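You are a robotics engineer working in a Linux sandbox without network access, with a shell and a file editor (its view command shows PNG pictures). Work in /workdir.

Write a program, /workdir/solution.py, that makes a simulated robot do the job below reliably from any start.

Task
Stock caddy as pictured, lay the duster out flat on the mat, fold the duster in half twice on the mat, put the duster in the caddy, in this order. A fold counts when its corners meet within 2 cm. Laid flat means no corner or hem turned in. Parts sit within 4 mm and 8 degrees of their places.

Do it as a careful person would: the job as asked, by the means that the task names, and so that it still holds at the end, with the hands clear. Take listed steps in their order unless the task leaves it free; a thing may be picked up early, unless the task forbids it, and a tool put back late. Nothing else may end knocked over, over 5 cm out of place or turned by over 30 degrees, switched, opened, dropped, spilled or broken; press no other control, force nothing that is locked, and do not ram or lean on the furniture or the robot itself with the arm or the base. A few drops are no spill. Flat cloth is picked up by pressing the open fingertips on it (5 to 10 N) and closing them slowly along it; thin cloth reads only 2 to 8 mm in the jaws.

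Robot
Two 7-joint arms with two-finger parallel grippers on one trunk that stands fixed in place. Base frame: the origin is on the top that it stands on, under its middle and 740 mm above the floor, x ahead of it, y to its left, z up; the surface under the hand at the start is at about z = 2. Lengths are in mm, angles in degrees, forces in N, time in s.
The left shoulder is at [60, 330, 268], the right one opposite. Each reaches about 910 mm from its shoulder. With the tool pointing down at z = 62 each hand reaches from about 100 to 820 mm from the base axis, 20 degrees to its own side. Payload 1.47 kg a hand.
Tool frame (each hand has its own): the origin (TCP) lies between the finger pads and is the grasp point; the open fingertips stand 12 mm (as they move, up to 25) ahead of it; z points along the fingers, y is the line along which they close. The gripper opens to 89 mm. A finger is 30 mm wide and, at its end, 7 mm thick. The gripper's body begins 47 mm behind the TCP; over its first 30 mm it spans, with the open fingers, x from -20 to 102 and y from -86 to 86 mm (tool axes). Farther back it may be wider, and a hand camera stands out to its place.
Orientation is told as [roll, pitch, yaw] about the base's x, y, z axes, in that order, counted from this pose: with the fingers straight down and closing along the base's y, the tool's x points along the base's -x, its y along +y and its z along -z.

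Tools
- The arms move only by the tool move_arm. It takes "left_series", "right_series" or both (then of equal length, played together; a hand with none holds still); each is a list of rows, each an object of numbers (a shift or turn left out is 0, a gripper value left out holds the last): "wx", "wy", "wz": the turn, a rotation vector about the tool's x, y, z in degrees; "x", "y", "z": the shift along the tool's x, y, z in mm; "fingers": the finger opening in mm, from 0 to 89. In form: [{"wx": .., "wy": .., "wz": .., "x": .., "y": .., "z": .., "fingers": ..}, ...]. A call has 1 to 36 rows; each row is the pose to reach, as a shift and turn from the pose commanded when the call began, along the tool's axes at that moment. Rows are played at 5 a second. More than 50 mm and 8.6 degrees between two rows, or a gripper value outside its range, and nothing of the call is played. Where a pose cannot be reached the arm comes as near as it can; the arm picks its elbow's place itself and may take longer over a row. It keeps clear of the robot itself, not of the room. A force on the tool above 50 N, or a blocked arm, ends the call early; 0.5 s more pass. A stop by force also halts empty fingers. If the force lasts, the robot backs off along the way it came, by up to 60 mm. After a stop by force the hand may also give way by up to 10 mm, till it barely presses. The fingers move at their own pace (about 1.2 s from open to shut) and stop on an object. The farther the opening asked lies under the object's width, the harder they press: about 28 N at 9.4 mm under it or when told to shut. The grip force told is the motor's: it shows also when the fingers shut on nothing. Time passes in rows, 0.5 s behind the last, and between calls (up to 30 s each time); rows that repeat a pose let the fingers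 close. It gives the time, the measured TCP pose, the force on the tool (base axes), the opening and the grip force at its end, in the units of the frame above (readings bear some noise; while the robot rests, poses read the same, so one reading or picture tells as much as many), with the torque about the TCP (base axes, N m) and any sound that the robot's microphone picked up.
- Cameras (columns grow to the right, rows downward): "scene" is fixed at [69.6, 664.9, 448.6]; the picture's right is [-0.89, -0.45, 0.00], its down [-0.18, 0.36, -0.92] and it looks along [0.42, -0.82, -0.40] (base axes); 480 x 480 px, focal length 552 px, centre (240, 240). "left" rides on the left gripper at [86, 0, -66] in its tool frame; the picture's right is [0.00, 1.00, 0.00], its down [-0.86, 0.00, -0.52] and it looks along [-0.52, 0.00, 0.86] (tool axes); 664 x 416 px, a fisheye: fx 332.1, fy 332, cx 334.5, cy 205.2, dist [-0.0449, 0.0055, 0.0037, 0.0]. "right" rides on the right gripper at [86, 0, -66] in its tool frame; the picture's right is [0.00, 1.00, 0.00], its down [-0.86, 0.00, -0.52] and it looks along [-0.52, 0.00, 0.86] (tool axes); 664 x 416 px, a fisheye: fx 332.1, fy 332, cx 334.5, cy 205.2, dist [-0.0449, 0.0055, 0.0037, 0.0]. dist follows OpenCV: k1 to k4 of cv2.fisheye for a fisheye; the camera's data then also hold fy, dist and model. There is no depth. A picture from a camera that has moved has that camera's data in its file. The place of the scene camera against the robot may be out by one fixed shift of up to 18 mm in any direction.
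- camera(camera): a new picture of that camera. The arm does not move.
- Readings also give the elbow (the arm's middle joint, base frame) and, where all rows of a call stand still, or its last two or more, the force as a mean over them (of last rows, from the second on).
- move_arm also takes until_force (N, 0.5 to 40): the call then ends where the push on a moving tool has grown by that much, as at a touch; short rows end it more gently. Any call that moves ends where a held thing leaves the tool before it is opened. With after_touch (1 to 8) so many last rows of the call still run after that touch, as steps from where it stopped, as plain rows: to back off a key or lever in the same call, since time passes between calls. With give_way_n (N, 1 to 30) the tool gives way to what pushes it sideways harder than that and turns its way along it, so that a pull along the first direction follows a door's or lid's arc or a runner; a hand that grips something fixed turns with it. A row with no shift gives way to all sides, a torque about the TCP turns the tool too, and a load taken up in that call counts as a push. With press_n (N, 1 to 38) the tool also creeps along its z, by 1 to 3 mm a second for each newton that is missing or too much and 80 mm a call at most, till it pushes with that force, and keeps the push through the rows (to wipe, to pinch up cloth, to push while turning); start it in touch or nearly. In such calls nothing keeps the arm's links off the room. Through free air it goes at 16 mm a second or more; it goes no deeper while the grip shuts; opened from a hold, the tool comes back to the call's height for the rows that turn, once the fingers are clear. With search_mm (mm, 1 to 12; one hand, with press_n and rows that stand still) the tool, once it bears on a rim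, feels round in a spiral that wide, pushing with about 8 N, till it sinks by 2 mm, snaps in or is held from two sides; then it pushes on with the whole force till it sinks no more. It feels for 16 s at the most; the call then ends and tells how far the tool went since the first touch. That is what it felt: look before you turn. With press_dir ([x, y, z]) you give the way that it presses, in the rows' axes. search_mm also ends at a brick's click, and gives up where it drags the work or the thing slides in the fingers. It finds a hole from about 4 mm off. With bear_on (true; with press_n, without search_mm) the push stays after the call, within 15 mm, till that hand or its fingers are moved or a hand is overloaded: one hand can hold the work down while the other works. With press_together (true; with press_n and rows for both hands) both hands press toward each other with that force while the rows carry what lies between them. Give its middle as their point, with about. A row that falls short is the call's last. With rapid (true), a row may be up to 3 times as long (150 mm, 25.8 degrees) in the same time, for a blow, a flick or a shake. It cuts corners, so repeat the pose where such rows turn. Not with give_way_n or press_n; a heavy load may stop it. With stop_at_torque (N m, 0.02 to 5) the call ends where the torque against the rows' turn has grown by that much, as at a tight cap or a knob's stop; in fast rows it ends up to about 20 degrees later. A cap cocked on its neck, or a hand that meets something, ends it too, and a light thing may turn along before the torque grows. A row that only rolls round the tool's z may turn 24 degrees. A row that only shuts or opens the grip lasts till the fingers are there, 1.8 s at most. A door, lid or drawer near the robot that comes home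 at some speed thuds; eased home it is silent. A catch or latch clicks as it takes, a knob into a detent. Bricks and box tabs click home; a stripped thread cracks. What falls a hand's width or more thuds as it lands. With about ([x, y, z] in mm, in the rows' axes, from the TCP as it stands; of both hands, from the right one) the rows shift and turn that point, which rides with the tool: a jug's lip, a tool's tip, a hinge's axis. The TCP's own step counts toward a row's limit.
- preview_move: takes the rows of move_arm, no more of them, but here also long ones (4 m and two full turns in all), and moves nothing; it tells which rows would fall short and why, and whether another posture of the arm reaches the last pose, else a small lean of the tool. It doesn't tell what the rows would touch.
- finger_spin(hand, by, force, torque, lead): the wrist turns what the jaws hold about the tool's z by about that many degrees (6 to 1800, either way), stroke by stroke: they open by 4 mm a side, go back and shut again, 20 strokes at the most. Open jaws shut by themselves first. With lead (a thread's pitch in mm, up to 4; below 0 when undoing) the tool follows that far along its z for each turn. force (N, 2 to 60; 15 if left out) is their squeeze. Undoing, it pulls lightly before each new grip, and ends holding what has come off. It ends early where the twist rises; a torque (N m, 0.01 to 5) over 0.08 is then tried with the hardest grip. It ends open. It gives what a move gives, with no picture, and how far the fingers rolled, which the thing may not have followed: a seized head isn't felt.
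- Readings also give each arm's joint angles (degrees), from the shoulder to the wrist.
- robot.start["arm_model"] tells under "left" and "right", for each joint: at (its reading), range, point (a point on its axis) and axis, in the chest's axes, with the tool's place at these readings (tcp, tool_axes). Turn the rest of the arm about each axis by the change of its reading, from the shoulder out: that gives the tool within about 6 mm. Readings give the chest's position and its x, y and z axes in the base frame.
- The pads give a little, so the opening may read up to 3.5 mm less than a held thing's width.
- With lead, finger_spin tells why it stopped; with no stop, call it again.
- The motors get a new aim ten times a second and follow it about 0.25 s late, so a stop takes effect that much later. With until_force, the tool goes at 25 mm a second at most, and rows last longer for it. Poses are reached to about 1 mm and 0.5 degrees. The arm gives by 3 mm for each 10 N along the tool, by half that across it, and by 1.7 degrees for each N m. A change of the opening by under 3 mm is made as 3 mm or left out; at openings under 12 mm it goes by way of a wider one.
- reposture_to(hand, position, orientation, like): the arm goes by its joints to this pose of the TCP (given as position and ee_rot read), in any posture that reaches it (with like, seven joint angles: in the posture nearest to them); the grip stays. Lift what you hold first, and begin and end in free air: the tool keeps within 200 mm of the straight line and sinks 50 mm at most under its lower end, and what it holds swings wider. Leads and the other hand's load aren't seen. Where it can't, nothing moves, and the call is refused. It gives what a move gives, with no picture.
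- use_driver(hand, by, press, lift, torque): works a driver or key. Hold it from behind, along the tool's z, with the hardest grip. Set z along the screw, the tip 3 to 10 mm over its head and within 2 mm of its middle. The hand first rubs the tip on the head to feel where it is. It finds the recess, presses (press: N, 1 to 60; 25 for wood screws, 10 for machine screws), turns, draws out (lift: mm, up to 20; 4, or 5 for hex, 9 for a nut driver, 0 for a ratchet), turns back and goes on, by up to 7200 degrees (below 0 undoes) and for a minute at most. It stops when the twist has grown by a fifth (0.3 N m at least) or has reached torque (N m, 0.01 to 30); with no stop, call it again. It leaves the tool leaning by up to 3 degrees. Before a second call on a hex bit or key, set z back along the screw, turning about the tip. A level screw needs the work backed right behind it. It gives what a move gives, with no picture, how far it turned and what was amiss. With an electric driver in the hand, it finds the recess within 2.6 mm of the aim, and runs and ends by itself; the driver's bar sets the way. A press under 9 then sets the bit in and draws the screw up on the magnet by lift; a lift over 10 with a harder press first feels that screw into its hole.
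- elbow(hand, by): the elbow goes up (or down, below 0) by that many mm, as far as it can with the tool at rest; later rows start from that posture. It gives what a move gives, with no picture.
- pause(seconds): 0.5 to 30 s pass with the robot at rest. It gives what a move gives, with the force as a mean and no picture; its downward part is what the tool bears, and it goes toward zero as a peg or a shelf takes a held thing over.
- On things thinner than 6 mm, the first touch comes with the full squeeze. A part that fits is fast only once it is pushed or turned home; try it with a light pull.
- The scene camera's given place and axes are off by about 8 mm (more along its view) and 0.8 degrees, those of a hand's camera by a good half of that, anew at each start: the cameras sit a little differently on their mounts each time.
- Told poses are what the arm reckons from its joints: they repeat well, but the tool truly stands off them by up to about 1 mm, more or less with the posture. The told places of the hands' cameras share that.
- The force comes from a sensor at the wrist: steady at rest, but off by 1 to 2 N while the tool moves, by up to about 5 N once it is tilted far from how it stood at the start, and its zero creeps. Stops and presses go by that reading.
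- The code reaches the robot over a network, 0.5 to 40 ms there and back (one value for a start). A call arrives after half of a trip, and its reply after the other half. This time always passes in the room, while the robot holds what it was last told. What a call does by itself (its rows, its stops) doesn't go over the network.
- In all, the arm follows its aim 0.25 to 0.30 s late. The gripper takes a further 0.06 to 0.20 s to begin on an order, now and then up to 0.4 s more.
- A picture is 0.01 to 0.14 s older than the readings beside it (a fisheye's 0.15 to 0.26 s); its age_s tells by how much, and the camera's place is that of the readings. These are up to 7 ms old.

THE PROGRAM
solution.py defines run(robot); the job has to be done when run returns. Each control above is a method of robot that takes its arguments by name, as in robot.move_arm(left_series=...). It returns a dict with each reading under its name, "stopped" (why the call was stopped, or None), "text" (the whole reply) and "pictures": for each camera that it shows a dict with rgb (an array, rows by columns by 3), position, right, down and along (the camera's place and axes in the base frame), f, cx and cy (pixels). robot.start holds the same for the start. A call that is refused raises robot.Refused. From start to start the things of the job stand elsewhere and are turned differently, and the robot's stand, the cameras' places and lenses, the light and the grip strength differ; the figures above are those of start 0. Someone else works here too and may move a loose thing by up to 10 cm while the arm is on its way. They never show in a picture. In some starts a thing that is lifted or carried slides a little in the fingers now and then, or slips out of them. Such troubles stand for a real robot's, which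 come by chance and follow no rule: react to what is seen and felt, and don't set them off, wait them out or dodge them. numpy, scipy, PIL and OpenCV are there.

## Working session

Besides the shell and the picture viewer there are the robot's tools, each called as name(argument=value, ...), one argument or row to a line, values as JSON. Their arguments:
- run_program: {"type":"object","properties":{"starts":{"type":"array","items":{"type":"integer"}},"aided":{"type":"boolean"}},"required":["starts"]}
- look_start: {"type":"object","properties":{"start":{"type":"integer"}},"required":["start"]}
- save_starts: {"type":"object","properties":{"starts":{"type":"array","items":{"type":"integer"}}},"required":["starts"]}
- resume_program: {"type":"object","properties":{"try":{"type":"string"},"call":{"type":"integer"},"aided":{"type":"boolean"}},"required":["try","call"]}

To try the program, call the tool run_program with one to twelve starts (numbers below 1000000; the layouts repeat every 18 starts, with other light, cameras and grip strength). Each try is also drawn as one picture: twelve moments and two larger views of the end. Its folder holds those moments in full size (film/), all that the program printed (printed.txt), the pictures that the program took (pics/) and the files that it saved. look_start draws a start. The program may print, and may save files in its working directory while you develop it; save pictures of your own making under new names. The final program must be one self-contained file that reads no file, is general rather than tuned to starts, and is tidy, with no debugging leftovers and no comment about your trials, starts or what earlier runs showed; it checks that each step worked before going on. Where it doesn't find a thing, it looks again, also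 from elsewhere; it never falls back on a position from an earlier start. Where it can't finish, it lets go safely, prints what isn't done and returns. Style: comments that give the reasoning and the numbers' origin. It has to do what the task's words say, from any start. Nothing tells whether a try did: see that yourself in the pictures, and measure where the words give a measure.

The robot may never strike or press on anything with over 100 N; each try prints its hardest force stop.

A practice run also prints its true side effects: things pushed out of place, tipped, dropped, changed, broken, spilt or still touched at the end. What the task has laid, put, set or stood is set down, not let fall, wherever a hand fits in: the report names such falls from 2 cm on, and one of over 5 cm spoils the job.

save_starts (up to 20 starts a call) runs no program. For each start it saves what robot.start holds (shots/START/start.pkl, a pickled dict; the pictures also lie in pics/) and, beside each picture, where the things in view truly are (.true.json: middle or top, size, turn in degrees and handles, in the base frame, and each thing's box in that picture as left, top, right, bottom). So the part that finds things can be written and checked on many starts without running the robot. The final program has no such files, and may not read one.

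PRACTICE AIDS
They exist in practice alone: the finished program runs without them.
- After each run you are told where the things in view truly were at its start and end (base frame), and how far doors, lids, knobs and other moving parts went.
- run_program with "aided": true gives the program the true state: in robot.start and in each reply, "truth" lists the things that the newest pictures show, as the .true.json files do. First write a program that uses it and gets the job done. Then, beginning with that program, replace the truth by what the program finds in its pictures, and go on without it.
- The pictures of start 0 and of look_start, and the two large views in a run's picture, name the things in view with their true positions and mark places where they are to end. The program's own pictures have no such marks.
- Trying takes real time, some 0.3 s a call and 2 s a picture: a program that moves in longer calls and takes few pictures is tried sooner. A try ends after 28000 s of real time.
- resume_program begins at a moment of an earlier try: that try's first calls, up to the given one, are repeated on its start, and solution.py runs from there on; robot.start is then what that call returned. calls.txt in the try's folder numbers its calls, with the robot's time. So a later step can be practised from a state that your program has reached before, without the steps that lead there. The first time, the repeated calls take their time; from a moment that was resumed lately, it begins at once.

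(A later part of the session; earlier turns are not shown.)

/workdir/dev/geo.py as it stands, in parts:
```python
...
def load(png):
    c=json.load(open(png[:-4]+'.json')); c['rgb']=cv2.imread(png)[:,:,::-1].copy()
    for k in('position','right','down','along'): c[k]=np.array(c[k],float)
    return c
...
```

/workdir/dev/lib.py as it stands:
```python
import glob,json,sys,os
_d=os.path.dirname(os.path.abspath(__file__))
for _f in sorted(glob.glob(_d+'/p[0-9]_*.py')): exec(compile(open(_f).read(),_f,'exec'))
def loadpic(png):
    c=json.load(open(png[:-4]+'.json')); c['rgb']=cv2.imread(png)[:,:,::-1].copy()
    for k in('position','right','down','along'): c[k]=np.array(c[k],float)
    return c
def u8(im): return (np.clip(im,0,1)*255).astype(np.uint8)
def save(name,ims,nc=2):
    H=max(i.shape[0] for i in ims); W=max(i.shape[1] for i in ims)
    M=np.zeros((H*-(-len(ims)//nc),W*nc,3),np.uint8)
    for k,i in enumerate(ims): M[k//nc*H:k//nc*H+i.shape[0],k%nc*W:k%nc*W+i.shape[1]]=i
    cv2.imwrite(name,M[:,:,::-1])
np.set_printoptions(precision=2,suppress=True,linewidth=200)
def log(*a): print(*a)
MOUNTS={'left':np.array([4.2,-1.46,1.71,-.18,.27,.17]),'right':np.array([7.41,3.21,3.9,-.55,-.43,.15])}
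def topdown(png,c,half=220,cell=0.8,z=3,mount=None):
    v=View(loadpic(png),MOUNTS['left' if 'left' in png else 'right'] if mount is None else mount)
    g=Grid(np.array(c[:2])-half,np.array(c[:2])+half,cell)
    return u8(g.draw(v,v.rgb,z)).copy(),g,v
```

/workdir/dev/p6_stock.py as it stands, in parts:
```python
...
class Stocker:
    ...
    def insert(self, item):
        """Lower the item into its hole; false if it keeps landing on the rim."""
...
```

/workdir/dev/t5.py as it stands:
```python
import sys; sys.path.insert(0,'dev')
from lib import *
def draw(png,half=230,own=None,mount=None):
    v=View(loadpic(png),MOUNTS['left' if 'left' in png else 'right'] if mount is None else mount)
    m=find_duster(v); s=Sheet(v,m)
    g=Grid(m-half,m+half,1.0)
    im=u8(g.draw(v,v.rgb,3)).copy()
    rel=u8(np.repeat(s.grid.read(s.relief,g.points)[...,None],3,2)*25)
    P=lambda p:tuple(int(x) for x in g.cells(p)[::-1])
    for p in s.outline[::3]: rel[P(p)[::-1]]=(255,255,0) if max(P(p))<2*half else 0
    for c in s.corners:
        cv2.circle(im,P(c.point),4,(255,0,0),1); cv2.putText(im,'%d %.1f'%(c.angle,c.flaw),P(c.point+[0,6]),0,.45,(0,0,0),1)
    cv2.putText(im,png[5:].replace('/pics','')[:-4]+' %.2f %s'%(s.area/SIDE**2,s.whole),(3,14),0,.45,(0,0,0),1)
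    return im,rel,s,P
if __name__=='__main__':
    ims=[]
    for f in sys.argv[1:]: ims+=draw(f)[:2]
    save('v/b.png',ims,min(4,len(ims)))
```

```bash
cd /workdir; for s in 1 9; do grep -v '^\[ *[0-9]*\] \(shut\|plan\|squared\)' runs/044_start$s/log.txt | sed 's/stopped in row.*//' | cut -c1-190; done
```

```text
[  49] calib [   2.07   -1.18   -2.9    -0.52    0.01    0.46  347.19 -250.74    0.08  414.65 -574.63    0.15    0.7 ] 790 0.16665132299599839
[  49] calib [   2.8     1.49    2.88   -0.65   -0.42    0.01  346.94 -247.73    0.05  411.54 -574.63    0.15    0.09] 307 0.09599755743559538
[  49] t 32.2 {'left': array([ 2.8 ,  1.49,  2.88, -0.65, -0.42,  0.01]), 'right': array([ 2.07, -1.18, -2.9 , -0.52,  0.01,  0.46])} Frame(x=347.1851631722378, y=-250.73616466130838, angle=
[  51] screen spray [-0.  -0.3] 0.64
[  51] swab tube [-1.  -0.8] 0.85
[  51] air blower [ 0.1 -0. ] 0.71
[  51] keyboard brush [-0.8 -2.2] 0.84
[  51] putty pot [0.6 0.2] 0.75
[  82] caddy [0.37 0.44 0.06] 99 0.13
[  89] touch [0.3 0.2 1. ] t=63.3 right [415.0, -484.0, 80.6] [0.1, 0.0, 90.0] F [-0.9, 0.3, 0.8] open 31.9 28.0 q [-16, 0, -6, 145, 0, 35, 66] 
[  95] seated screen spray [0.2 0.3 0. ] 0.77 [415.0, -485.0, 62.0]
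[ 102]   see keyboard brush 0.84 [-0.8  2.9] 
[ 120] caddy [-0.34 -0.46 -0.  ] 101 0.12
[ 127] touch [ 0.6 -0.6 22.9] t=89.8 right [415.1, -529.2, 99.0] [0.0, 0.1, 90.2] F [-0.6, -0.1, 0.3] open 24.4 27.9 q [-17, 0, -11, 140, 0, 39, 60] 
[ 129] push [ 0.6 -0.1 16.1] [0.   0.01 0.01] t=91.2 right [415.1, -528.7, 92.2] [0.0, 0.2, 90.2] F [-0.6, -0.4, 0.0] open 24.4 28.0 q [-17, 1, -11, 140, 0, 38, 60] 
[ 132] push [0.3 0.1 7.5] [0.04 0.03 0.01] t=92.5 right [414.8, -528.5, 83.6] [0.0, 0.1, 90.2] F [-0.1, -0.1, -0.1] open 24.4 27.8 q [-17, 2, -11, 141, 0, 36, 60] 
[ 133] push [ 0.3 -0.1 -0.6] [0.07 0.   0.01] t=93.9 right [414.8, -528.7, 75.5] [0.0, 0.1, 90.2] F [-0.2, -0.3, -0.1] open 24.4 27.9 q [-17, 3, -11, 141, 1, 35, 59] 
[ 139] seated swab tube [1.  0.7 0. ] 0.73 [415.0, -528.0, 49.0]
[ 147]   see keyboard brush 0.35 [ 265.7 -229.6] 
[ 168] caddy [-0.06 -0.1   0.02] 108 0.15
[ 175] touch [0.4 0.4 2.9] t=123.2 right [415.0, -577.3, 70.1] [0.2, 0.0, 90.3] F [-1.0, 0.5, 1.3] open 35.3 16.5 q [-16, 8, -18, 135, 4, 35, 51] 
[ 178] push [0.7 0.2 2.8] [-0.04  0.04  0.  ] t=124.6 right [415.3, -577.5, 70.0] [0.2, 0.0, 90.3] F [-2.0, 1.2, 4.5] open 35.3 17.5 q [-16, 9, -18, 135, 4, 35, 51] 
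[ 184] seated air blower [0.8 0.8 0. ] 0.7 [415.0, -578.0, 58.0]
[ 192]   see putty pot 0.77 [ 2.6 -0.2] 
[ 211] set down t=149.3 left [396.0, -141.2, 58.9] [0.0, 0.1, -120.0] F [-0.7, 0.3, 0.7] open 21.6 28.0 q [20, 40, 41, 99, -33, 52, 135] 
[ 241] caddy [-0.26 -0.56  0.  ] 72 0.1
[ 248] touch [0.3 0.5 0.1] t=178.2 right [414.9, -625.3, 61.5] [-0.2, -0.3, 90.1] F [-0.8, 0.3, 0.6] open 22.1 28.2 q [-23, 14, -16, 129, 7, 36, 44] 
[ 253] seated keyboard brush [1.1 0.8 0. ] 0.7 [415.0, -626.0, 52.0]
[ 281] caddy [-0.15 -0.34  0.  ] 36 0.15
[ 288] touch [-0.2 -0.3 -1.1] t=206.9 right [414.4, -666.9, 58.8] [0.2, 0.0, 90.3] F [-0.5, 0.6, 0.4] open 28.8 28.5 q [-24, 19, -19, 123, 10, 38, 39] 
[ 294] seated putty pot [0.6 0.5 0. ] 0.56 [415.0, -668.0, 34.0]
[ 294] done 210.4
[  32] calib [  -0.22    4.04    2.47   -0.48    0.31    0.49  247.78 -200.52   -0.03  314.24 -524.37    0.04    0.64] 778 0.16152172633783168
[  33] calib [   1.45    1.16    6.29   -0.54   -0.02    0.44  247.97 -197.52    0.1  1018.73 -524.37    0.04    0.15] 289 0.0888626310506111
[  33] t 16.4 {'left': array([ 1.45,  1.16,  6.29, -0.54, -0.02,  0.44]), 'right': array([-0.22,  4.04,  2.47, -0.48,  0.31,  0.49])} Frame(x=247.78167309526106, y=-200.5167610798274, angle=
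[  34] screen spray [0.9 1.9] 0.68
[  34] swab tube [-0.3 -0.9] 0.84
[  34] air blower [0.3 0.3] 0.68
[  34] keyboard brush [2.2 0.3] 0.75
[  34] putty pot [0.1 0.8] 0.78
[  47]   see air blower 0.44 [-147.   198.1] LYING
[  67] caddy [0.32 0.81 0.01] 95 0.09
[  74] touch [-0.3  0.7  0.3] t=45.9 right [314.2, -432.9, 79.9] [0.2, 0.0, 90.0] F [-0.1, 0.1, 0.9] open 31.7 27.9 q [-19, -22, -2, 166, -1, 36, 69] 
[  80] seated screen spray [-0.7  0.7  0. ] 0.79 [314.0, -435.0, 62.0]
[  88]   see keyboard brush 0.35 [322.  609.1] 
[ 109] caddy [-0.06  0.01 -0.01] 95 0.1
[ 117] touch [ 0.2 -0.2  0.7] t=75.1 right [314.7, -477.8, 76.8] [-0.3, 0.1, 90.2] F [-0.2, 0.4, 0.9] open 24.4 27.9 q [-19, -18, -11, 163, -6, 34, 64] 
[ 123] seated swab tube [0.9 0.2 0. ] 0.73 [315.0, -479.0, 49.0]
[ 131]   see keyboard brush 0.40 [-175.1   18.4] LYING
[ 153] set down t=100.2 left [296.5, -180.7, 65.5] [0.1, 0.1, -120.1] F [-1.2, 0.4, 1.2] open 35.3 25.9 q [22, 41, 50, 103, -39, 54, 149] 
[ 166]   see keyboard brush 0.83 [0.1 3.1] 
[ 166]   see putty pot 0.61 [0.2 3. ] 
[ 184] caddy [-0.08 -0.34  0.06] 99 0.12
[ 193] touch [ 0.2 -0.   1.7] t=129.7 right [314.6, -526.9, 68.9] [-0.1, -0.1, 90.0] F [-0.3, 0.0, 1.4] open 35.6 25.8 q [-22, -10, -16, 158, -5, 31, 56] 
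[ 199] seated air blower [0.3 1.  0. ] 0.7 [314.0, -529.0, 58.0]
[ 223] caddy [ 0.05 -0.31  0.  ] 72 0.13
[ 230] touch [-0.9  0.4 -0.4] t=157.9 right [313.7, -574.3, 61.0] [0.1, -0.1, 90.2] F [-1.0, 0.7, 1.2] open 22.1 28.0 q [-17, -3, -26, 152, -3, 30, 48] 
[ 236] seated keyboard brush [-0.7  0.5  0. ] 0.66 [314.0, -576.0, 52.0]
[ 243]   see putty pot 0.50 [-0.2  0.9] 
[ 265] caddy [-0.25 -0.5   0.  ] 36 0.07
[ 272] touch [ 0.7 -0.7 24.1] t=187.7 right [315.1, -616.4, 84.0] [0.1, 0.0, 89.9] F [-0.9, -1.2, 0.5] open 28.7 28.4 q [-23, -1, -24, 145, -1, 36, 42] 
[ 274] push [ 0.4 -0.9 20.4] [-0.15  0.04  0.01] t=189.1 right [314.8, -616.6, 80.3] [0.2, 0.1, 89.9] F [-2.5, -2.2, 0.7] open 28.7 27.2 q [-23, -1, -24, 145, -1, 35, 42] 
[ 276] push [ 0.3 -1.1 15.6] [-0.17  0.12  0.01] t=190.5 right [314.7, -616.8, 75.5] [0.2, 0.1, 89.8] F [-1.9, -2.2, 0.5] open 28.7 28.2 q [-23, 0, -24, 146, 0, 34, 42] 
[ 278] push [ 0.5 -0.9 11. ] [-0.2   0.13  0.01] t=191.9 right [314.9, -616.6, 70.9] [0.2, 0.1, 89.9] F [-2.0, -1.9, 0.7] open 28.7 28.2 q [-23, 0, -24, 146, 0, 33, 41] 
[ 284] seated putty pot [-0.1  0.6  0. ] 0.53 [314.0, -617.0, 34.0]
[ 284] done 195.3
```

```bash
cd /workdir; cat dev/t6.py; for r in 016 017 018 019 020 021 022 023 024 025 026; do echo "== $r $(ls runs/${r}_start0/pics | tr '\n' ' ' | cut -c1-230)"; done; cat dev/c5.py dev/c6.py dev/c7.py dev/c8.py dev/c9.py
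```

```text
import sys; sys.path.insert(0,'dev')
from t5 import *
R=sys.argv[1]; ims=[]
fs=sorted(glob.glob(R+'/pics/*.png'))
if len(sys.argv)>2: fs=[f for f in fs if int(os.path.basename(f)[:3])>=int(sys.argv[2])]
for f in fs:
    if 'scene' in f: im=cv2.resize(cv2.imread(f)[:,:,::-1],(400,400),interpolation=cv2.INTER_AREA); cv2.putText(im,os.path.basename(f),(3,14),0,.45,(255,0,0),1); ims.append(im)
    else:
        try: ims.append(draw(f,200)[0])
        except Exception as e: pass
ims=ims[-12:]
if ims: save("v/a.png",ims,min(4,len(ims)))
== 016 
== 017 
== 018 
== 019 168_right.json 168_right.png 
== 020 168_right.json 168_right.png 181_left.json 181_left.png 191_scene.json 191_scene.png 199_left.json 199_left.png 209_scene.json 209_scene.png 213_scene.json 213_scene.png 219_left.json 219_left.png 222_left.json 222_left.png 
== 021 200_left.json 200_left.png 216_scene.json 216_scene.png 220_scene.json 220_scene.png 226_left.json 226_left.png 229_left.json 229_left.png 
== 022 201_left.json 201_left.png 253_left.json 253_left.png 
== 023 201_left.json 201_left.png 
== 024 209_left.json 209_left.png 218_scene.json 218_scene.png 222_scene.json 222_scene.png 228_left.json 228_left.png 
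== 025 230_left.json 230_left.png 248_left.json 248_left.png 255_left.json 255_left.png 
== 026 231_left.json 231_left.png 250_left.json 250_left.png 258_left.json 258_left.png 
def run(robot):
    b=resumed(robot); a=b.arms; cam=lambda c: a.call('camera',camera=c)
    cam('scene'); cam('right'); dus(a)
    w=152; Y={'left':270,'right':-90}; U=(0,-1)
    L={'left':lean_toward(U,15),'right':lean_toward(U,-15)}
    G=pair(a,(450,60),U,w+12,360,Y,L); S=dict(a.aim)
    for s in (0.2,0.4,0.6,0.8,1.0):
        a.go_both({h:[S[h].toward(a.unwound(h,G[h]),s)] for h in HANDS},step=30); dus(a); cam('scene')
        for h in HANDS: show(a,h)
def run(robot):
    b=resumed(robot); a=b.arms; f=Spreader(b)
    b.park('left'); a.square_up('left')
    s=f.look('right',(200,190),350)
    c=min(s.corners,key=lambda c:dist(c.point,(280,258)))
    b.park('left')
    for k in range(3):
        f.pinch({'right':f.corner_grip('right',c)})
        s=f.trail()
        A=a.aim['right'].position[:2]
        c=max(s.corners,key=lambda c:dist(c.point,A)); log('diag',dist(c.point,A))
        if dist(c.point,A)>335: break
        f.release(['right']); b.park('left')
    s=f.hang_askew(s,c)
    A=a.aim['right'].position[:2]
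    c=min(s.corners,key=lambda c:dist(c.point,A+250*bearing(36))); log('side',dist(c.point,A))
    f.pinch({'left':f.corner_grip('left',c)})
    f.lay_on_mat()
    b.park('right')
    f.look('left',(362,-130))
def run(robot):
    b=resumed(robot); a=b.arms; f=Spreader(b)
    a.set_fingers(['left'],0); show(a,'left','again')
    a.go('left',a.aim['left'].moved(UP*50)); show(a,'left','lifted'); dus(a); b.look('left')
    D=np.array([440.,-2]); uA=bearing(-145); uC=bearing(130)
    if own(a)[1,2]<25:
        a.set_fingers(['left'],30)
        if not f.pinch({'left':Pose([*(D+32*uC+45*uA),SHUT_Z],220)}): return
    f.lay_on_mat()
    b.park('right')
    f.look('left',(362,-130))
def tp(f,p,yaw,w,rows,force=7.0,tag=''):
    a=f.arms; h='left'
    g=a.unwound(h,Pose([*p,SHUT_Z],yaw))
    if a.wrist(h,g.position,g.yaw)>110: g=a.unwound(h,Pose([*p,SHUT_Z],yaw+180))
    a.go(h,a.aim[h].at_z(max(70,a.aim[h].position[2])),g.at_z(70),g.moved(UP*8),fingers=w)
    a.follow({h:[g.moved(UP*-8)]},step=5.0,until_force=2.5)
    t=a.reading['t']; o=own(a)
    a.press([h],[{'fingers':float(x)} for x in rows],force)
    r=a.reading; s='%s w=%s rows=%s F=%s: %.1fs open %.1f ff %.1f z %.1f'%(tag,w,rows,force,r['t']-t,r['left_opening'],r['left_finger_force'],r['left_position'][2])
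    s+=' moved %s'%((own(a)-o)[1:3,:2].round().tolist())
    a.go(h,a.aim[h].moved(UP*15))
    r=a.reading; s+=' | lifted open %.1f ff %.1f top %s'%(r['left_opening'],r['left_finger_force'],truth(a,'duster')['top_z'])
    a.go(h,a.aim[h].moved(UP*-15))
    a.press([h],[{'fingers':float(x)} for x in (0,w)],3.0)
    log(s)
def run(robot):
    b=resumed(robot); a=b.arms; f=Spreader(b)
    D=np.array([440.,-2]); uA=bearing(-145); uC=bearing(130)
    f.move('left',Pose([380,60,100],130+90+0),fingers=26); a.square_up('left')
    tp(f,D+60*uC+25*uA,40,26,[26,13,0],tag='along hem')
    tp(f,D+100*uC+15*uA,40,26,[26,0],tag='along hem')
    tp(f,D+140*uC+15*uA,40,36,[36,18,0],tag='along hem')
    tp(f,D+80*uC+10*uA,40,36,[36,27,18,9,0],tag='along hem')
    tp(f,D+120*uC+24*uA,130,30,[30,15,0],tag='across hem')
    tp(f,D+70*uC+28*uA,130,36,[36,24,12,0],tag='across hem')
    tp(f,D+60*uA+15*uC,125,30,[30,20,10,0],tag='along hem A')
    a.go('left',a.aim['left'].at_z(150))
    f.look('left',(340,0))
def run(robot):
    b=resumed(robot); a=b.arms; f=Spreader(b)
    xslide(f,{'left':((290,5),(225,12),180),'right':((300,-220),(235,-213),-180)},step=16)
    o=own(a)
    # stretch hem AB with the right on B, the left near A is too tight: use the diagonal A - C, then hem A - D
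    A,D,C,B=o[:,:2]
    xslide(f,{'left':(C+[30,-30],C+[30,-30],135),'right':(A+[-45,12],A+[-15,-18],-225)},force=4.0,step=6)
    o=own(a); A,D,C,B=o[:,:2]
    b.park('right'); f.look('left',(310,-110))
    u=bearing(45); tip=C+272*unit(D-C)
    log('tip',tip)
    xsweep(f,'left',tip-55*u,tip-3*u,135,hover=2.0,press=8)
    f.look('left',(310,-110))ls: cannot access 'runs/016_start0/pics': No such file or directory
ls: cannot access 'runs/017_start0/pics': No such file or directory
ls: cannot access 'runs/018_start0/pics': No such file or directory
```

```bash
cd /workdir; python3 - <<'E'
import sys; sys.path.insert(0,'dev')
from t5 import *
ims=[]
for f in ['020_start0/pics/168_right','020_start0/pics/181_left','020_start0/pics/199_left','020_start0/pics/219_left','024_start0/pics/228_left','025_start0/pics/230_left','026_start0/pics/231_left','026_start0/pics/258_left']:
    ims.append(draw('runs/'+f+'.png',200)[0])
save('v/a.png',ims,4)
import json
for s in range(18):
    for f in glob.glob(f'shots/{s}/pics/*scene.true.json')+glob.glob(f'shots/{s}/*scene.true.json'):
        d=json.load(open(f)); L=d if isinstance(d,list) else d.get('things',d)
        for t in L:
            if t['name']=='duster': print(s,t['centre'],np.array(t['own_corners']).astype(int).tolist(),t['lies_open'],t['top_z'])
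E
```

```text
0 [184.0, 205.0, 17.0] [[280, 258, 1], [250, 203, 29], [96, 129, 1], [108, 250, 17]] 0.25 50.0
1 [224.0, 112.0, 17.0] [[336, 105, 1], [279, 57, 5], [128, 122, 2], [194, 207, 10]] 0.27 52.0
2 [209.0, 108.0, 17.0] [[311, 153, 11], [273, 82, 23], [110, 74, 1], [196, 190, 1]] 0.25 58.0
3 [155.0, 106.0, 19.0] [[242, 178, 14], [228, 104, 1], [74, 55, 1], [88, 169, 1]] 0.25 59.0
4 [248.0, 19.0, 16.0] [[351, 48, 1], [299, -10, 20], [159, -67, 1], [164, 65, 16]] 0.26 50.0
5 [162.0, 76.0, 20.0] [[237, 144, 1], [235, 60, 25], [74, 38, 2], [86, 127, 4]] 0.24 53.0
6 [216.0, 86.0, 15.0] [[316, 124, 1], [269, 53, 9], [122, 28, 1], [140, 141, 4]] 0.25 51.0
7 [253.0, 138.0, 20.0] [[342, 182, 5], [339, 108, 11], [184, 137, 2], [229, 216, 1]] 0.23 63.0
8 [148.0, 68.0, 19.0] [[236, 132, 19], [211, 48, 18], [78, 25, 1], [62, 120, 6]] 0.23 69.0
9 [98.0, 125.0, 17.0] [[162, 186, 1], [172, 107, 19], [18, 69, 2], [10, 177, 1]] 0.25 57.0
10 [242.0, 170.0, 16.0] [[346, 208, 1], [307, 142, 22], [138, 115, 1], [195, 248, 1]] 0.26 50.0
11 [212.0, 166.0, 19.0] [[318, 201, 17], [274, 137, 19], [102, 106, 1], [194, 235, 1]] 0.24 64.0
12 [218.0, 18.0, 17.0] [[323, 52, 10], [284, -11, 20], [124, -20, 1], [199, 70, 8]] 0.23 51.0
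13 [220.0, 88.0, 18.0] [[310, 153, 20], [288, 84, 19], [145, 25, 1], [180, 157, 1]] 0.23 61.0
14 [201.0, 198.0, 15.0] [[306, 178, 1], [238, 148, 25], [93, 191, 2], [187, 294, 1]] 0.27 44.0
15 [176.0, 164.0, 15.0] [[274, 212, 1], [240, 146, 28], [85, 114, 2], [93, 213, 1]] 0.26 44.0
16 [184.0, 88.0, 15.0] [[291, 99, 1], [264, 54, 23], [69, 6, 1], [170, 180, 1]] 0.27 45.0
17 [263.0, 156.0, 18.0] [[371, 174, 1], [344, 119, 21], [165, 137, 1], [208, 237, 1]] 0.25 50.0
```

View /workdir/v/a.png

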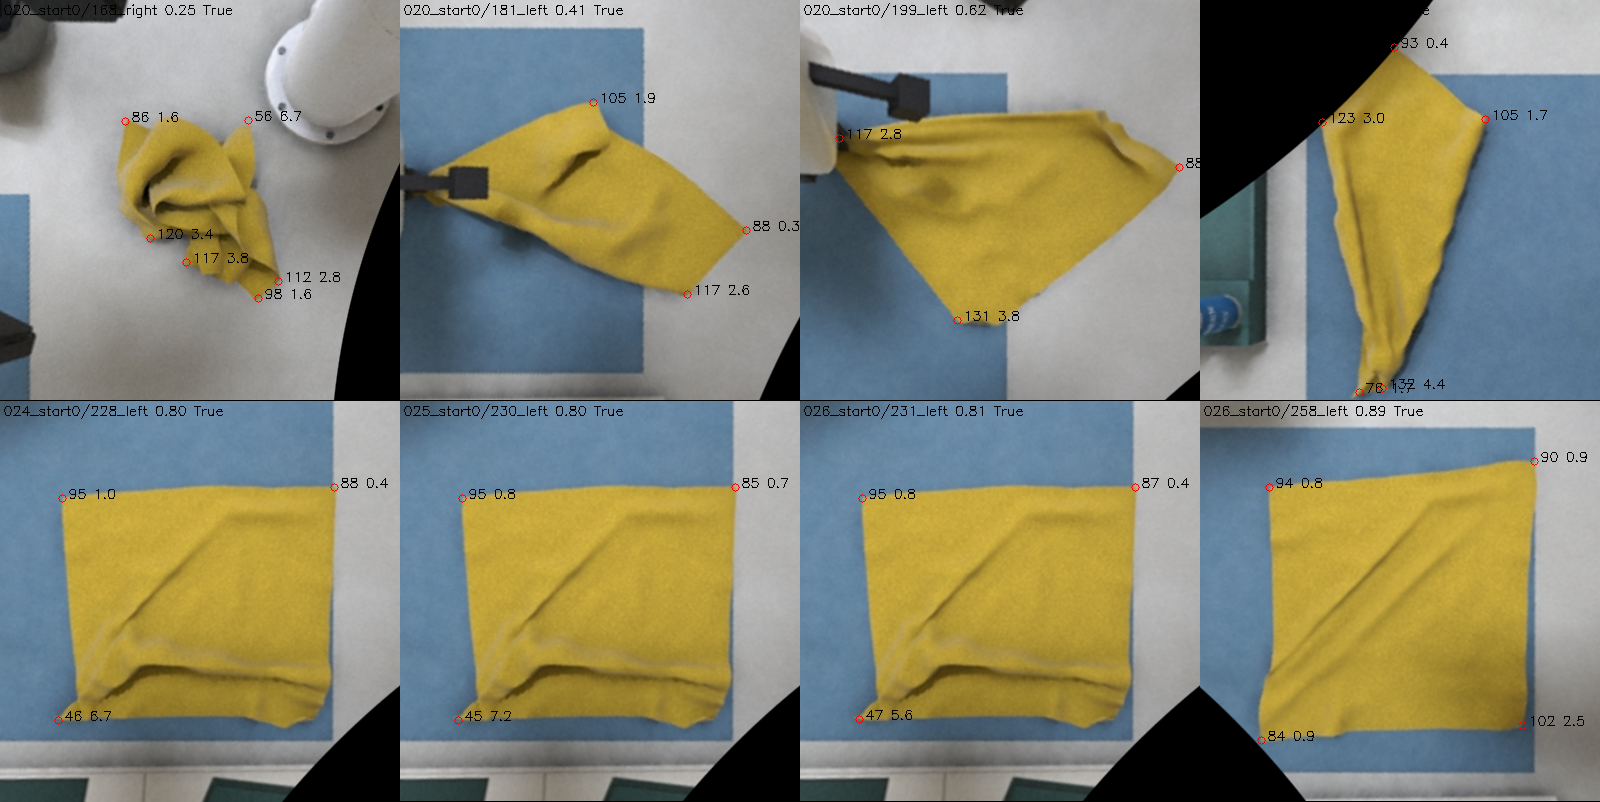

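```bash
cd /workdir; grep -h 'AB ' runs/034_start0/log.txt | cut -c1-200 | (head -2; echo ...; tail -2); grep -h 'AB ' runs/043_start0/log.txt | tail -1 | cut -c1-200; cat dev/c13.py dev/c15.py; python3 - <<'E'
import pickle,numpy as np
for s in (0,1,2,5,9,13):
    d=pickle.load(open(f'shots/{s}/start.pkl','rb'))
    print(s,d['chest position'],d['arm_model']['left']['point'][0],d['arm_model']['right']['point'][0],d['left_position'])
E
tail -3 runs/044_start1/calls.txt; tail -2 runs/044_start9/calls.txt
```

```text
...
[ 401] up t 524 [[203, -405, 5], [225, -446, 8], [202, -435, 15], [214, -436, 5]] AB 33 DC 26 AD 47 BC 16 AC 32 BD 15 top 29.0 0.27 open 88.4 25.2
def tilted(f,mid,z,w,Y,ang,lean=True):
    P=f.both(mid,z,90,w*np.cos(np.radians(ang)),Y)
    return {h:Pose(P[h].position+UP*s*w/2*np.sin(np.radians(ang)),Y[h]) for h,s in zip(HANDS,(1,-1))}
def off(a,tag):
    o=own(a); log(tag,'A-B',o[0]-o[3],'D-C',o[1]-o[2],'mid y',o[:,1].mean())
def run(robot):
    b=resumed(robot); a=b.arms; f=Spreader(b)
    w=f.span(); Y={h:a.aim[h].yaw for h in HANDS}
    f.carry(f.both((320,-115),200,90,w,Y),step=25); off(a,'top')
    for ang in (15,-15,25,-25,-8):
        f.carry(tilted(f,(320,-115),220,w,Y,ang),step=25); off(a,'tilt %d'%ang)
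        f.carry(tilted(f,(320,-115),220,w,Y,0),step=25); off(a,'level')
    f.carry(*(f.both((x,-125),z,90,w,Y) for x,z in ((300,175),(330,145),(440,45),(465,33))),step=20); off(a,'down')
    a.set_fingers(HANDS,20)
    a.go_both({h:[a.aim[h].at_z(130)] for h in HANDS}); dus(a,'up')
    b.park('right'); f.look('left',(390,-125),350)
def run(robot):
    b=resumed(robot); a=b.arms; f=Spreader(b); h='left'
    u=bearing(42); tip=np.array([471.,24])
    g=Pose([*(tip-55*u),SHUT_Z+3],132)
    f.move(h,g,least=90,fingers=0); a.square_up(h)
    def tipz(tag): o=own(a); log(tag,'t %.1f'%a.reading['t'],'D',o[1],'|DC| %.0f |DA| %.0f'%(dist(o[1,:2],o[2,:2]),dist(o[1,:2],o[0,:2])),a.reading['left_position'],a.reading['left_force'])
    for k,(F,T) in enumerate(((5,0.5),(5,12),(25,3))):
        o=own(a); tip=o[2,:2]+272*unit(o[1,:2]+[0,8]-o[2,:2])
        a.go(h,g.at([*(tip-50*u),SHUT_Z+3])); tipz('before')
        a.go(h,g.at([*(tip-12*u),SHUT_Z+3]),step=10); tipz('swept')
        a.press({h:[{}]*3},F,bear_on=True); a.call('pause',seconds=T); tipz('ironed %s %s'%(F,T))
        a.go(h,a.aim[h].at_z(60)); tipz('up')
        a.call('pause',seconds=2); tipz('later')
        a.go(h,g.at([*(tip-50*u),60]))
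    b.park('right'); f.look('left',(390,-60),250)
0 [0.1, 0.0, 268.2] [60.0, 330.0, 0.0] [60.0, -330.0, 0.0] [418.5, 197.5, 252.1]
1 [0.0, 0.2, 267.9] [60.0, 330.0, 0.0] [60.0, -330.0, 0.0] [380.9, 90.6, 326.1]
2 [0.1, -0.0, 268.0] [60.0, 330.0, 0.0] [60.0, -330.0, 0.0] [363.2, 147.4, 309.6]
5 [0.0, 0.1, 267.9] [60.0, 330.0, 0.0] [60.0, -330.0, 0.0] [388.9, 44.0, 294.5]
9 [0.1, -0.1, 268.0] [60.0, 330.0, 0.0] [60.0, -330.0, 0.0] [454.1, 88.3, 245.3]
13 [0.1, 0.1, 267.9] [60.0, 330.0, 0.0] [60.0, -330.0, 0.0] [317.4, 42.8, 398.3]
116 209.4 s move_arm
117 210.4 s pause
118 210.5 s camera
113 195.3 s pause
114 195.3 s camera
```

```bash
cd /workdir; for r in 026 034 042; do echo == $r; grep -h 'own\|AB \|A-B' runs/${r}_start0/log.txt | cut -c1-170; done; cat dev/c10.py dev/c11.py dev/c12.py dev/c14.py dev/c16.py
```

```text
== 026
[  22]  t=370 own [[477, -242, 4], [458, 16, 17], [201, 38, 3], [211, -236, 2]] open 0.96 top 17.0 
[  25] up t=372 own [[477, -242, 4], [457, 17, 17], [200, 38, 2], [210, -236, 2]] open 0.96 top 17.0 
[  47]  t=383 own [[504, -247, 3], [453, -3, 17], [204, 34, 8], [233, -236, 2]] open 0.88 top 17.0 
[  50] up t=384 own [[491, -244, 2], [454, -2, 17], [207, 29, 2], [233, -238, 2]] open 0.87 top 18.0 
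[  59] LOOK area 0.87 t=390 own [[491, -244, 2], [454, -2, 17], [207, 29, 2], [233, -238, 2]] open 0.87 top 18.0 
[  70] swept t=396 own [[489, -246, 3], [475, 17, 11], [207, 29, 2], [233, -238, 2]] open 0.9 top 13.0 
[  76]  t=398 own [[489, -246, 3], [477, 17, 8], [207, 29, 2], [233, -238, 2]] open 0.9 top 13.0 
[  79] up t=399 own [[489, -246, 3], [467, 11, 18], [207, 29, 2], [233, -238, 2]] open 0.89 top 18.0 
[  85] LOOK area 0.89 t=402 own [[489, -246, 3], [467, 11, 18], [207, 29, 2], [233, -238, 2]] open 0.89 top 18.0 
== 034
[  66] top t=406 own [[336, -248, 30], [344, 17, 23], [332, 46, 36], [336, -228, 27]] open 0.08 top 163.0 
[  75] top t=408 own [[304, -268, 31], [317, -4, 24], [306, 25, 36], [304, -248, 28]] open 0.1 top 163.0 
[  93] down t=412 own [[348, -266, 7], [350, -4, 2], [357, 29, 2], [342, -246, 2]] open 0.5 top 21.0 
[ 104] opened t=414 own [[348, -266, 7], [350, -4, 2], [356, 28, 2], [342, -246, 2]] open 0.51 top 17.0 
[ 108] up t=415 own [[348, -266, 7], [350, -4, 2], [356, 28, 2], [342, -246, 2]] open 0.52 top 15.0 
[ 116] LOOK area 0.51 t=422 own [[348, -266, 7], [350, -4, 2], [356, 28, 2], [342, -246, 2]] open 0.52 top 15.0 
== 042
[  70]  t=448 own [[344, -249, 7], [350, -21, 2], [345, 2, 10], [342, -227, 4]] open 0.43 top 32.0 
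[  81] lift t 451 [[336, -219, 6], [346, -51, 2], [337, -32, 9], [335, -197, 4]] AB 22 DC 22 AD 168 BC 165 AC 187 BD 146 top 88.0 0.34 open 88.4 3.6
[ 145] top t 466 [[335, -120, 19], [354, -112, 63], [333, -99, 63], [336, -126, 44]] AB 26 DC 25 AD 49 BC 33 AC 49 BD 30 top 180.0 0.09 open 88.4 3.6
[ 163] down t 470 [[299, -72, 2], [315, -107, 6], [297, -102, 21], [300, -104, 2]] AB 32 DC 24 AD 39 BC 19 AC 36 BD 16 top 37.0 0.24 open 88.4 3.6
[ 172] opened t 472 [[299, -72, 2], [315, -107, 6], [297, -100, 21], [300, -104, 3]] AB 32 DC 24 AD 39 BC 19 AC 34 BD 16 top 32.0 0.25 open 88.4 24.8
[ 175] up t 474 [[299, -72, 2], [315, -107, 6], [297, -100, 21], [300, -104, 3]] AB 32 DC 24 AD 39 BC 19 AC 34 BD 16 top 27.0 0.26 open 88.4 24.8
[ 182] LOOK area 0.27 t=478 own [[299, -72, 2], [315, -107, 6], [297, -100, 21], [300, -104, 3]] open 0.26 top 27.0 
def arc(a,ends,top,n=8):
    P={}
    for h,e in ends.items():
        s=a.aim[h]; P[h]=[]
        for k in range(1,n+1):
            t=np.pi*k/n
            P[h].append(s.toward(e,(1-np.cos(t))/2).moved(UP*top*np.sin(t)))
    return P
def run(robot):
    b=resumed(robot); a=b.arms; f=Spreader(b)
    A,D,C,B=own(a)[:,:2]
    G={'left':Pose([*(C+[24,-20]),SHUT_Z],90),'right':Pose([*(B+[9,24]),SHUT_Z],-180)}
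    f.pinch(G)
    E={'left':Pose([472-20,22-20,SHUT_Z+8],90),'right':Pose([*(A+[-9,24]),SHUT_Z+8],-180)}
    P=arc(a,E,90)
    a.go_both({h:p[:4] for h,p in P.items()},step=20); dus(a,'top'); a.call('camera',camera='scene')
    a.go_both({h:p[4:] for h,p in P.items()},step=20); dus(a,'down'); b.look('left','right'); a.call('camera',camera='scene')
    for h in HANDS: show(a,h)
    a.set_fingers(HANDS,20); dus(a,'opened')
    a.go_both({h:[a.aim[h].moved([25,0,0])] for h in HANDS},step=10); dus(a,'wiped')
    a.go_both({h:[a.aim[h].at_z(130)] for h in HANDS}); dus(a,'up')
    b.park('right'); f.look('left',(390,-110),350)
def run(robot):
    b=resumed(robot); a=b.arms; f=Spreader(b)
    G={'left':Pose([336,12,SHUT_Z],90),'right':Pose([343,-221,SHUT_Z],-270)}
    if not f.pinch(G,45): b.look("left","right"); return
    w=f.span(); Y={h:a.aim[h].yaw for h in HANDS}
    f.carry(f.both((340,-105),175,90,w,Y),step=20); dus(a,'top')
    f.carry(f.both((300,-125),175,90,w,Y),step=20); b.look('left'); dus(a,'top'); a.call('camera',camera='scene')
    for h in HANDS: show(a,h)
    f.carry(*(f.both((x,-125),z,90,w,Y) for x,z in ((330,145),(440,45),(465,33))),step=20); dus(a,'down'); b.look('left'); a.call('camera',camera='scene')
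    a.set_fingers(HANDS,20); dus(a,'opened')
    a.go_both({h:[a.aim[h].at_z(130)] for h in HANDS}); dus(a,'up')
    b.park('right'); f.look('left',(390,-125),350)
def tq(a,h,tag,z=None):
    r=a.reading; ax=a.pose(h).axes
    T=np.array(r[h+'_ft_torque'])-(0 if z is None else z[1]); F=np.array(r[h+'_force'])-(0 if z is None else z[0])
    log(tag,'t %.1f'%r['t'],'z',r[h+'_position'][2],'rot',r[h+'_ee_rot'],'Ftool',F@ax,'Ttool(mNm)',1000*T@ax,'open',r[h+'_opening'],r[h+'_finger_force'])
    return np.array(r[h+'_force']),np.array(r[h+'_ft_torque'])
def run(robot):
    b=resumed(robot); a=b.arms; f=Spreader(b); h='right'
    g=Pose([343,-221,SHUT_Z],-270)
    f.move(h,g.at_z(60),fingers=30); a.square_up(h)
    a.go(h,g.moved(UP*10)); a.call('pause',seconds=.5); z=tq(a,h,'free')
    a.follow({h:[g.moved(UP*-8)]},step=5.0,until_force=2.5); tq(a,h,'touch',z)
    a.press([h],[{}]*3,7); tq(a,h,'press',z)
    for w in (0.5,0.5,-1,-0.5,-0.5,1):
        a.press([h],[{'wx':float(w)}]*3,7); tq(a,h,'wx %s'%w,z)
    a.press([h],[{'wx':1.0}]*3,7); tq(a,h,'wx +1',z)
    a.press([h],[{}]*6,7,give_way_n=1.0); tq(a,h,'give way',z)
    o=own(a)
    a.press([h],[{'fingers':float(x),'z':0.01*k} for k,x in enumerate([30,27,24,21,18,15,12,6,0,0,0])],7); tq(a,h,'pinch',z); log(own(a)-o)
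def run(robot):
    b=resumed(robot); a=b.arms; f=Spreader(b)
    b.look('left','right'); a.call('camera',camera='scene')
    a.go_both({h:[a.aim[h].moved(UP*4)] for h in HANDS})
    for h in HANDS: show(a,h)
    b.look('left'); 
    a.follow({h:[a.aim[h].moved(UP*10)] for h in HANDS})
    for h in HANDS: show(a,h)
    b.look('left'); a.call('camera',camera='scene')
def lay1(f,yaw,x=330,lean=(0,0)):
    a=f.arms
    f.carry({"right": a.aim["right"].at_z(200)}, {"right": Pose([x, 165, 400], yaw,lean)})
    a.call("pause", seconds=0.5); dus(a,'hanging %s'%yaw); a.call('camera',camera='scene')
    f.carry(*({"right": Pose([x, y, z], yaw,lean)} for y, z in ((165, 385), (-170, 65), (-200, SHUT_Z + 20))))
    s=f.look("left", (x, 0)); f.bench.park('left')
    return s
def run(robot):
    b=resumed(robot); a=b.arms; f=Spreader(b)
    lay1(f,-265)
    a.go('right',Pose([330,-100,300],-265))
    lay1(f,-180)
```

```bash
cd /workdir; for r in 027 028 029 030 031 032 033 035 036 037; do echo == $r; grep -h 'own\|AB \|A-B\||DC|' runs/${r}_start0/log.txt | cut -c1-150 | tail -7; done; ls runs/027_start0/pics runs/028_start0/pics
```

```text
== 027
[  63]  t=389 own [[473, -236, 4], [442, 22, 17], [217, 33, 2], [211, -223, 2]] open 0.9 top 17.0 
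[  73] top t=391 own [[484, -238, 3], [431, 16, 17], [331, 24, 87], [330, -218, 78]] open 0.5 top 104.0 
[  84] down t=394 own [[502, -236, 2], [448, 26, 4], [444, 19, 4], [454, -232, 7]] open 0.4 top 18.0 
[  97] opened t=396 own [[502, -236, 2], [444, 26, 8], [432, 22, 5], [454, -233, 7]] open 0.4 top 20.0 
[ 101] wiped t=397 own [[505, -236, 2], [466, 26, 6], [457, 22, 6], [462, -226, 10]] open 0.42 top 23.0 
[ 104] up t=398 own [[505, -236, 2], [463, 26, 11], [445, 18, 18], [459, -230, 16]] open 0.42 top 30.0 
[ 112] LOOK area 0.41 t=405 own [[505, -236, 2], [463, 26, 11], [445, 18, 18], [459, -230, 16]] open 0.42 top 30.0 
== 028
[  28]  t=387 own [[472, -242, 3], [446, 19, 17], [232, 46, 1], [224, -232, 2]] open 0.88 top 17.0 
[  37] top t=389 own [[478, -161, 3], [336, 6, 31], [352, 81, 46], [215, -132, 2]] open 0.48 top 154.0 
[  48] top t=391 own [[471, -139, 3], [306, -21, 33], [318, 64, 53], [215, -132, 2]] open 0.42 top 158.0 
[  62] down t=394 own [[475, -158, 3], [367, -14, 6], [387, 80, 1], [231, -98, 2]] open 0.52 top 44.0 
[  70] opened t=396 own [[475, -158, 3], [365, -15, 2], [393, 86, 1], [231, -98, 2]] open 0.53 top 38.0 
[  72] up t=398 own [[475, -158, 3], [365, -15, 2], [393, 87, 1], [231, -98, 2]] open 0.53 top 38.0 
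[  80] LOOK area 0.53 t=404 own [[475, -158, 3], [365, -15, 2], [393, 87, 1], [231, -98, 2]] open 0.53 top 38.0 
== 029
== 030
[  55]  t=395 own [[472, -242, 3], [446, 19, 17], [232, 45, 1], [225, -232, 2]] open 0.88 top 17.0 
== 031
[  72]  t=400 own [[466, -239, 4], [440, 22, 17], [221, 40, 1], [229, -235, 2]] open 0.86 top 21.0 
== 032
[  97] top t=406 own [[258, -263, 41], [423, -110, 17], [216, -30, 2], [264, -261, 36]] open 0.46 top 162.0 
[ 111] down t=409 own [[367, -287, 16], [424, -110, 18], [221, -105, 2], [357, -270, 4]] open 0.45 top 37.0 
[ 120] opened t=411 own [[366, -287, 15], [424, -110, 17], [221, -105, 2], [355, -270, 2]] open 0.46 top 39.0 
[ 124] up t=412 own [[366, -287, 15], [424, -110, 17], [221, -105, 2], [355, -270, 2]] open 0.46 top 39.0 
[ 132] LOOK area 0.45 t=419 own [[366, -287, 15], [424, -110, 17], [221, -105, 2], [355, -270, 2]] open 0.46 top 39.0 
== 033
== 035
[  42] tilt -25 A-B [ 47. -31.  10.] D-C [ 17. -31.   3.] mid y -151.5
[  46] level A-B [ 10. -21.   3.] D-C [ 17. -31. -15.] mid y -113.5
[  49] tilt -8 A-B [ 12. -21.   6.] D-C [ 17. -31.  -8.] mid y -128.0
[  51] level A-B [  6. -22.   3.] D-C [ 20. -31. -15.] mid y -113.75
[  66] down A-B [  6. -21.   4.] D-C [ -9. -33.   0.] mid y -124.5
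[  72] up t=422 own [[348, -269, 7], [349, -7, 2], [357, 26, 2], [343, -248, 3]] open 0.52 top 16.0 
[  81] LOOK area 0.51 t=430 own [[348, -269, 7], [349, -7, 2], [357, 26, 2], [343, -248, 3]] open 0.52 top 16.0 
== 036
[  28] swept t 384.9 D [475.  31.   7.] |DC| 275 |DA| 273 [462.6, 26.1, 29.8] [0.3, -0.3, 0.0]
[  68] ironed 5 12 t 398.5 D [477.  31.   3.] |DC| 277 |DA| 273 [463.6, 25.4, 27.6] [-0.8, 0.7, 5.1]
[  70] up t 399.4 D [469.  26.  17.] |DC| 269 |DA| 268 [462.3, 25.7, 57.5] [0.8, 0.0, -0.2]
[  73] later t 401.9 D [469.  26.  17.] |DC| 269 |DA| 268 [462.3, 25.7, 57.3] [0.9, 0.2, -0.2]
[  76] before t 403.6 D [468.  26.  17.] |DC| 268 |DA| 268 [434.3, 0.4, 29.0] [0.2, 0.0, -0.2]
[  81] swept t 404.9 D [476.  31.   6.] |DC| 276 |DA| 273 [463.0, 25.9, 29.2] [0.5, -0.1, -0.4]
[  96] ironed 25 3 t 409.6 D [479.  29.   3.] |DC| 278 |DA| 271 [465.5, 24.0, 27.5] [-7.0, 5.4, 25.9]
== 037
[  92] hanging -265 t=270 own [[327, 188, 385], [308, 167, 152], [323, 136, 59], [287, 95, 215]] open 0.12 top 387.0 
[ 136] LOOK area 0.48 t=280 own [[327, -178, 35], [253, -21, 2], [351, 67, 1], [332, -107, 2]] open 0.49 top 38.0 
[ 172] hanging -180 t=291 own [[306, 166, 385], [330, 211, 128], [346, 163, 58], [380, 136, 206]] open 0.1 top 388.0 
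[ 198] LOOK area 0.32 t=300 own [[306, -200, 34], [354, 32, 21], [361, 43, 3], [344, -54, 8]] open 0.33 top 40.0 
runs/027_start0/pics:
248_scene.json
248_scene.png
251_left.json
251_left.png
252_right.json
252_right.png
253_scene.json
253_scene.png
260_left.json
260_left.png

runs/028_start0/pics:
251_left.json
251_left.png
252_scene.json
252_scene.png
255_left.json
255_left.png
256_scene.json
256_scene.png
262_left.json
262_left.png
```

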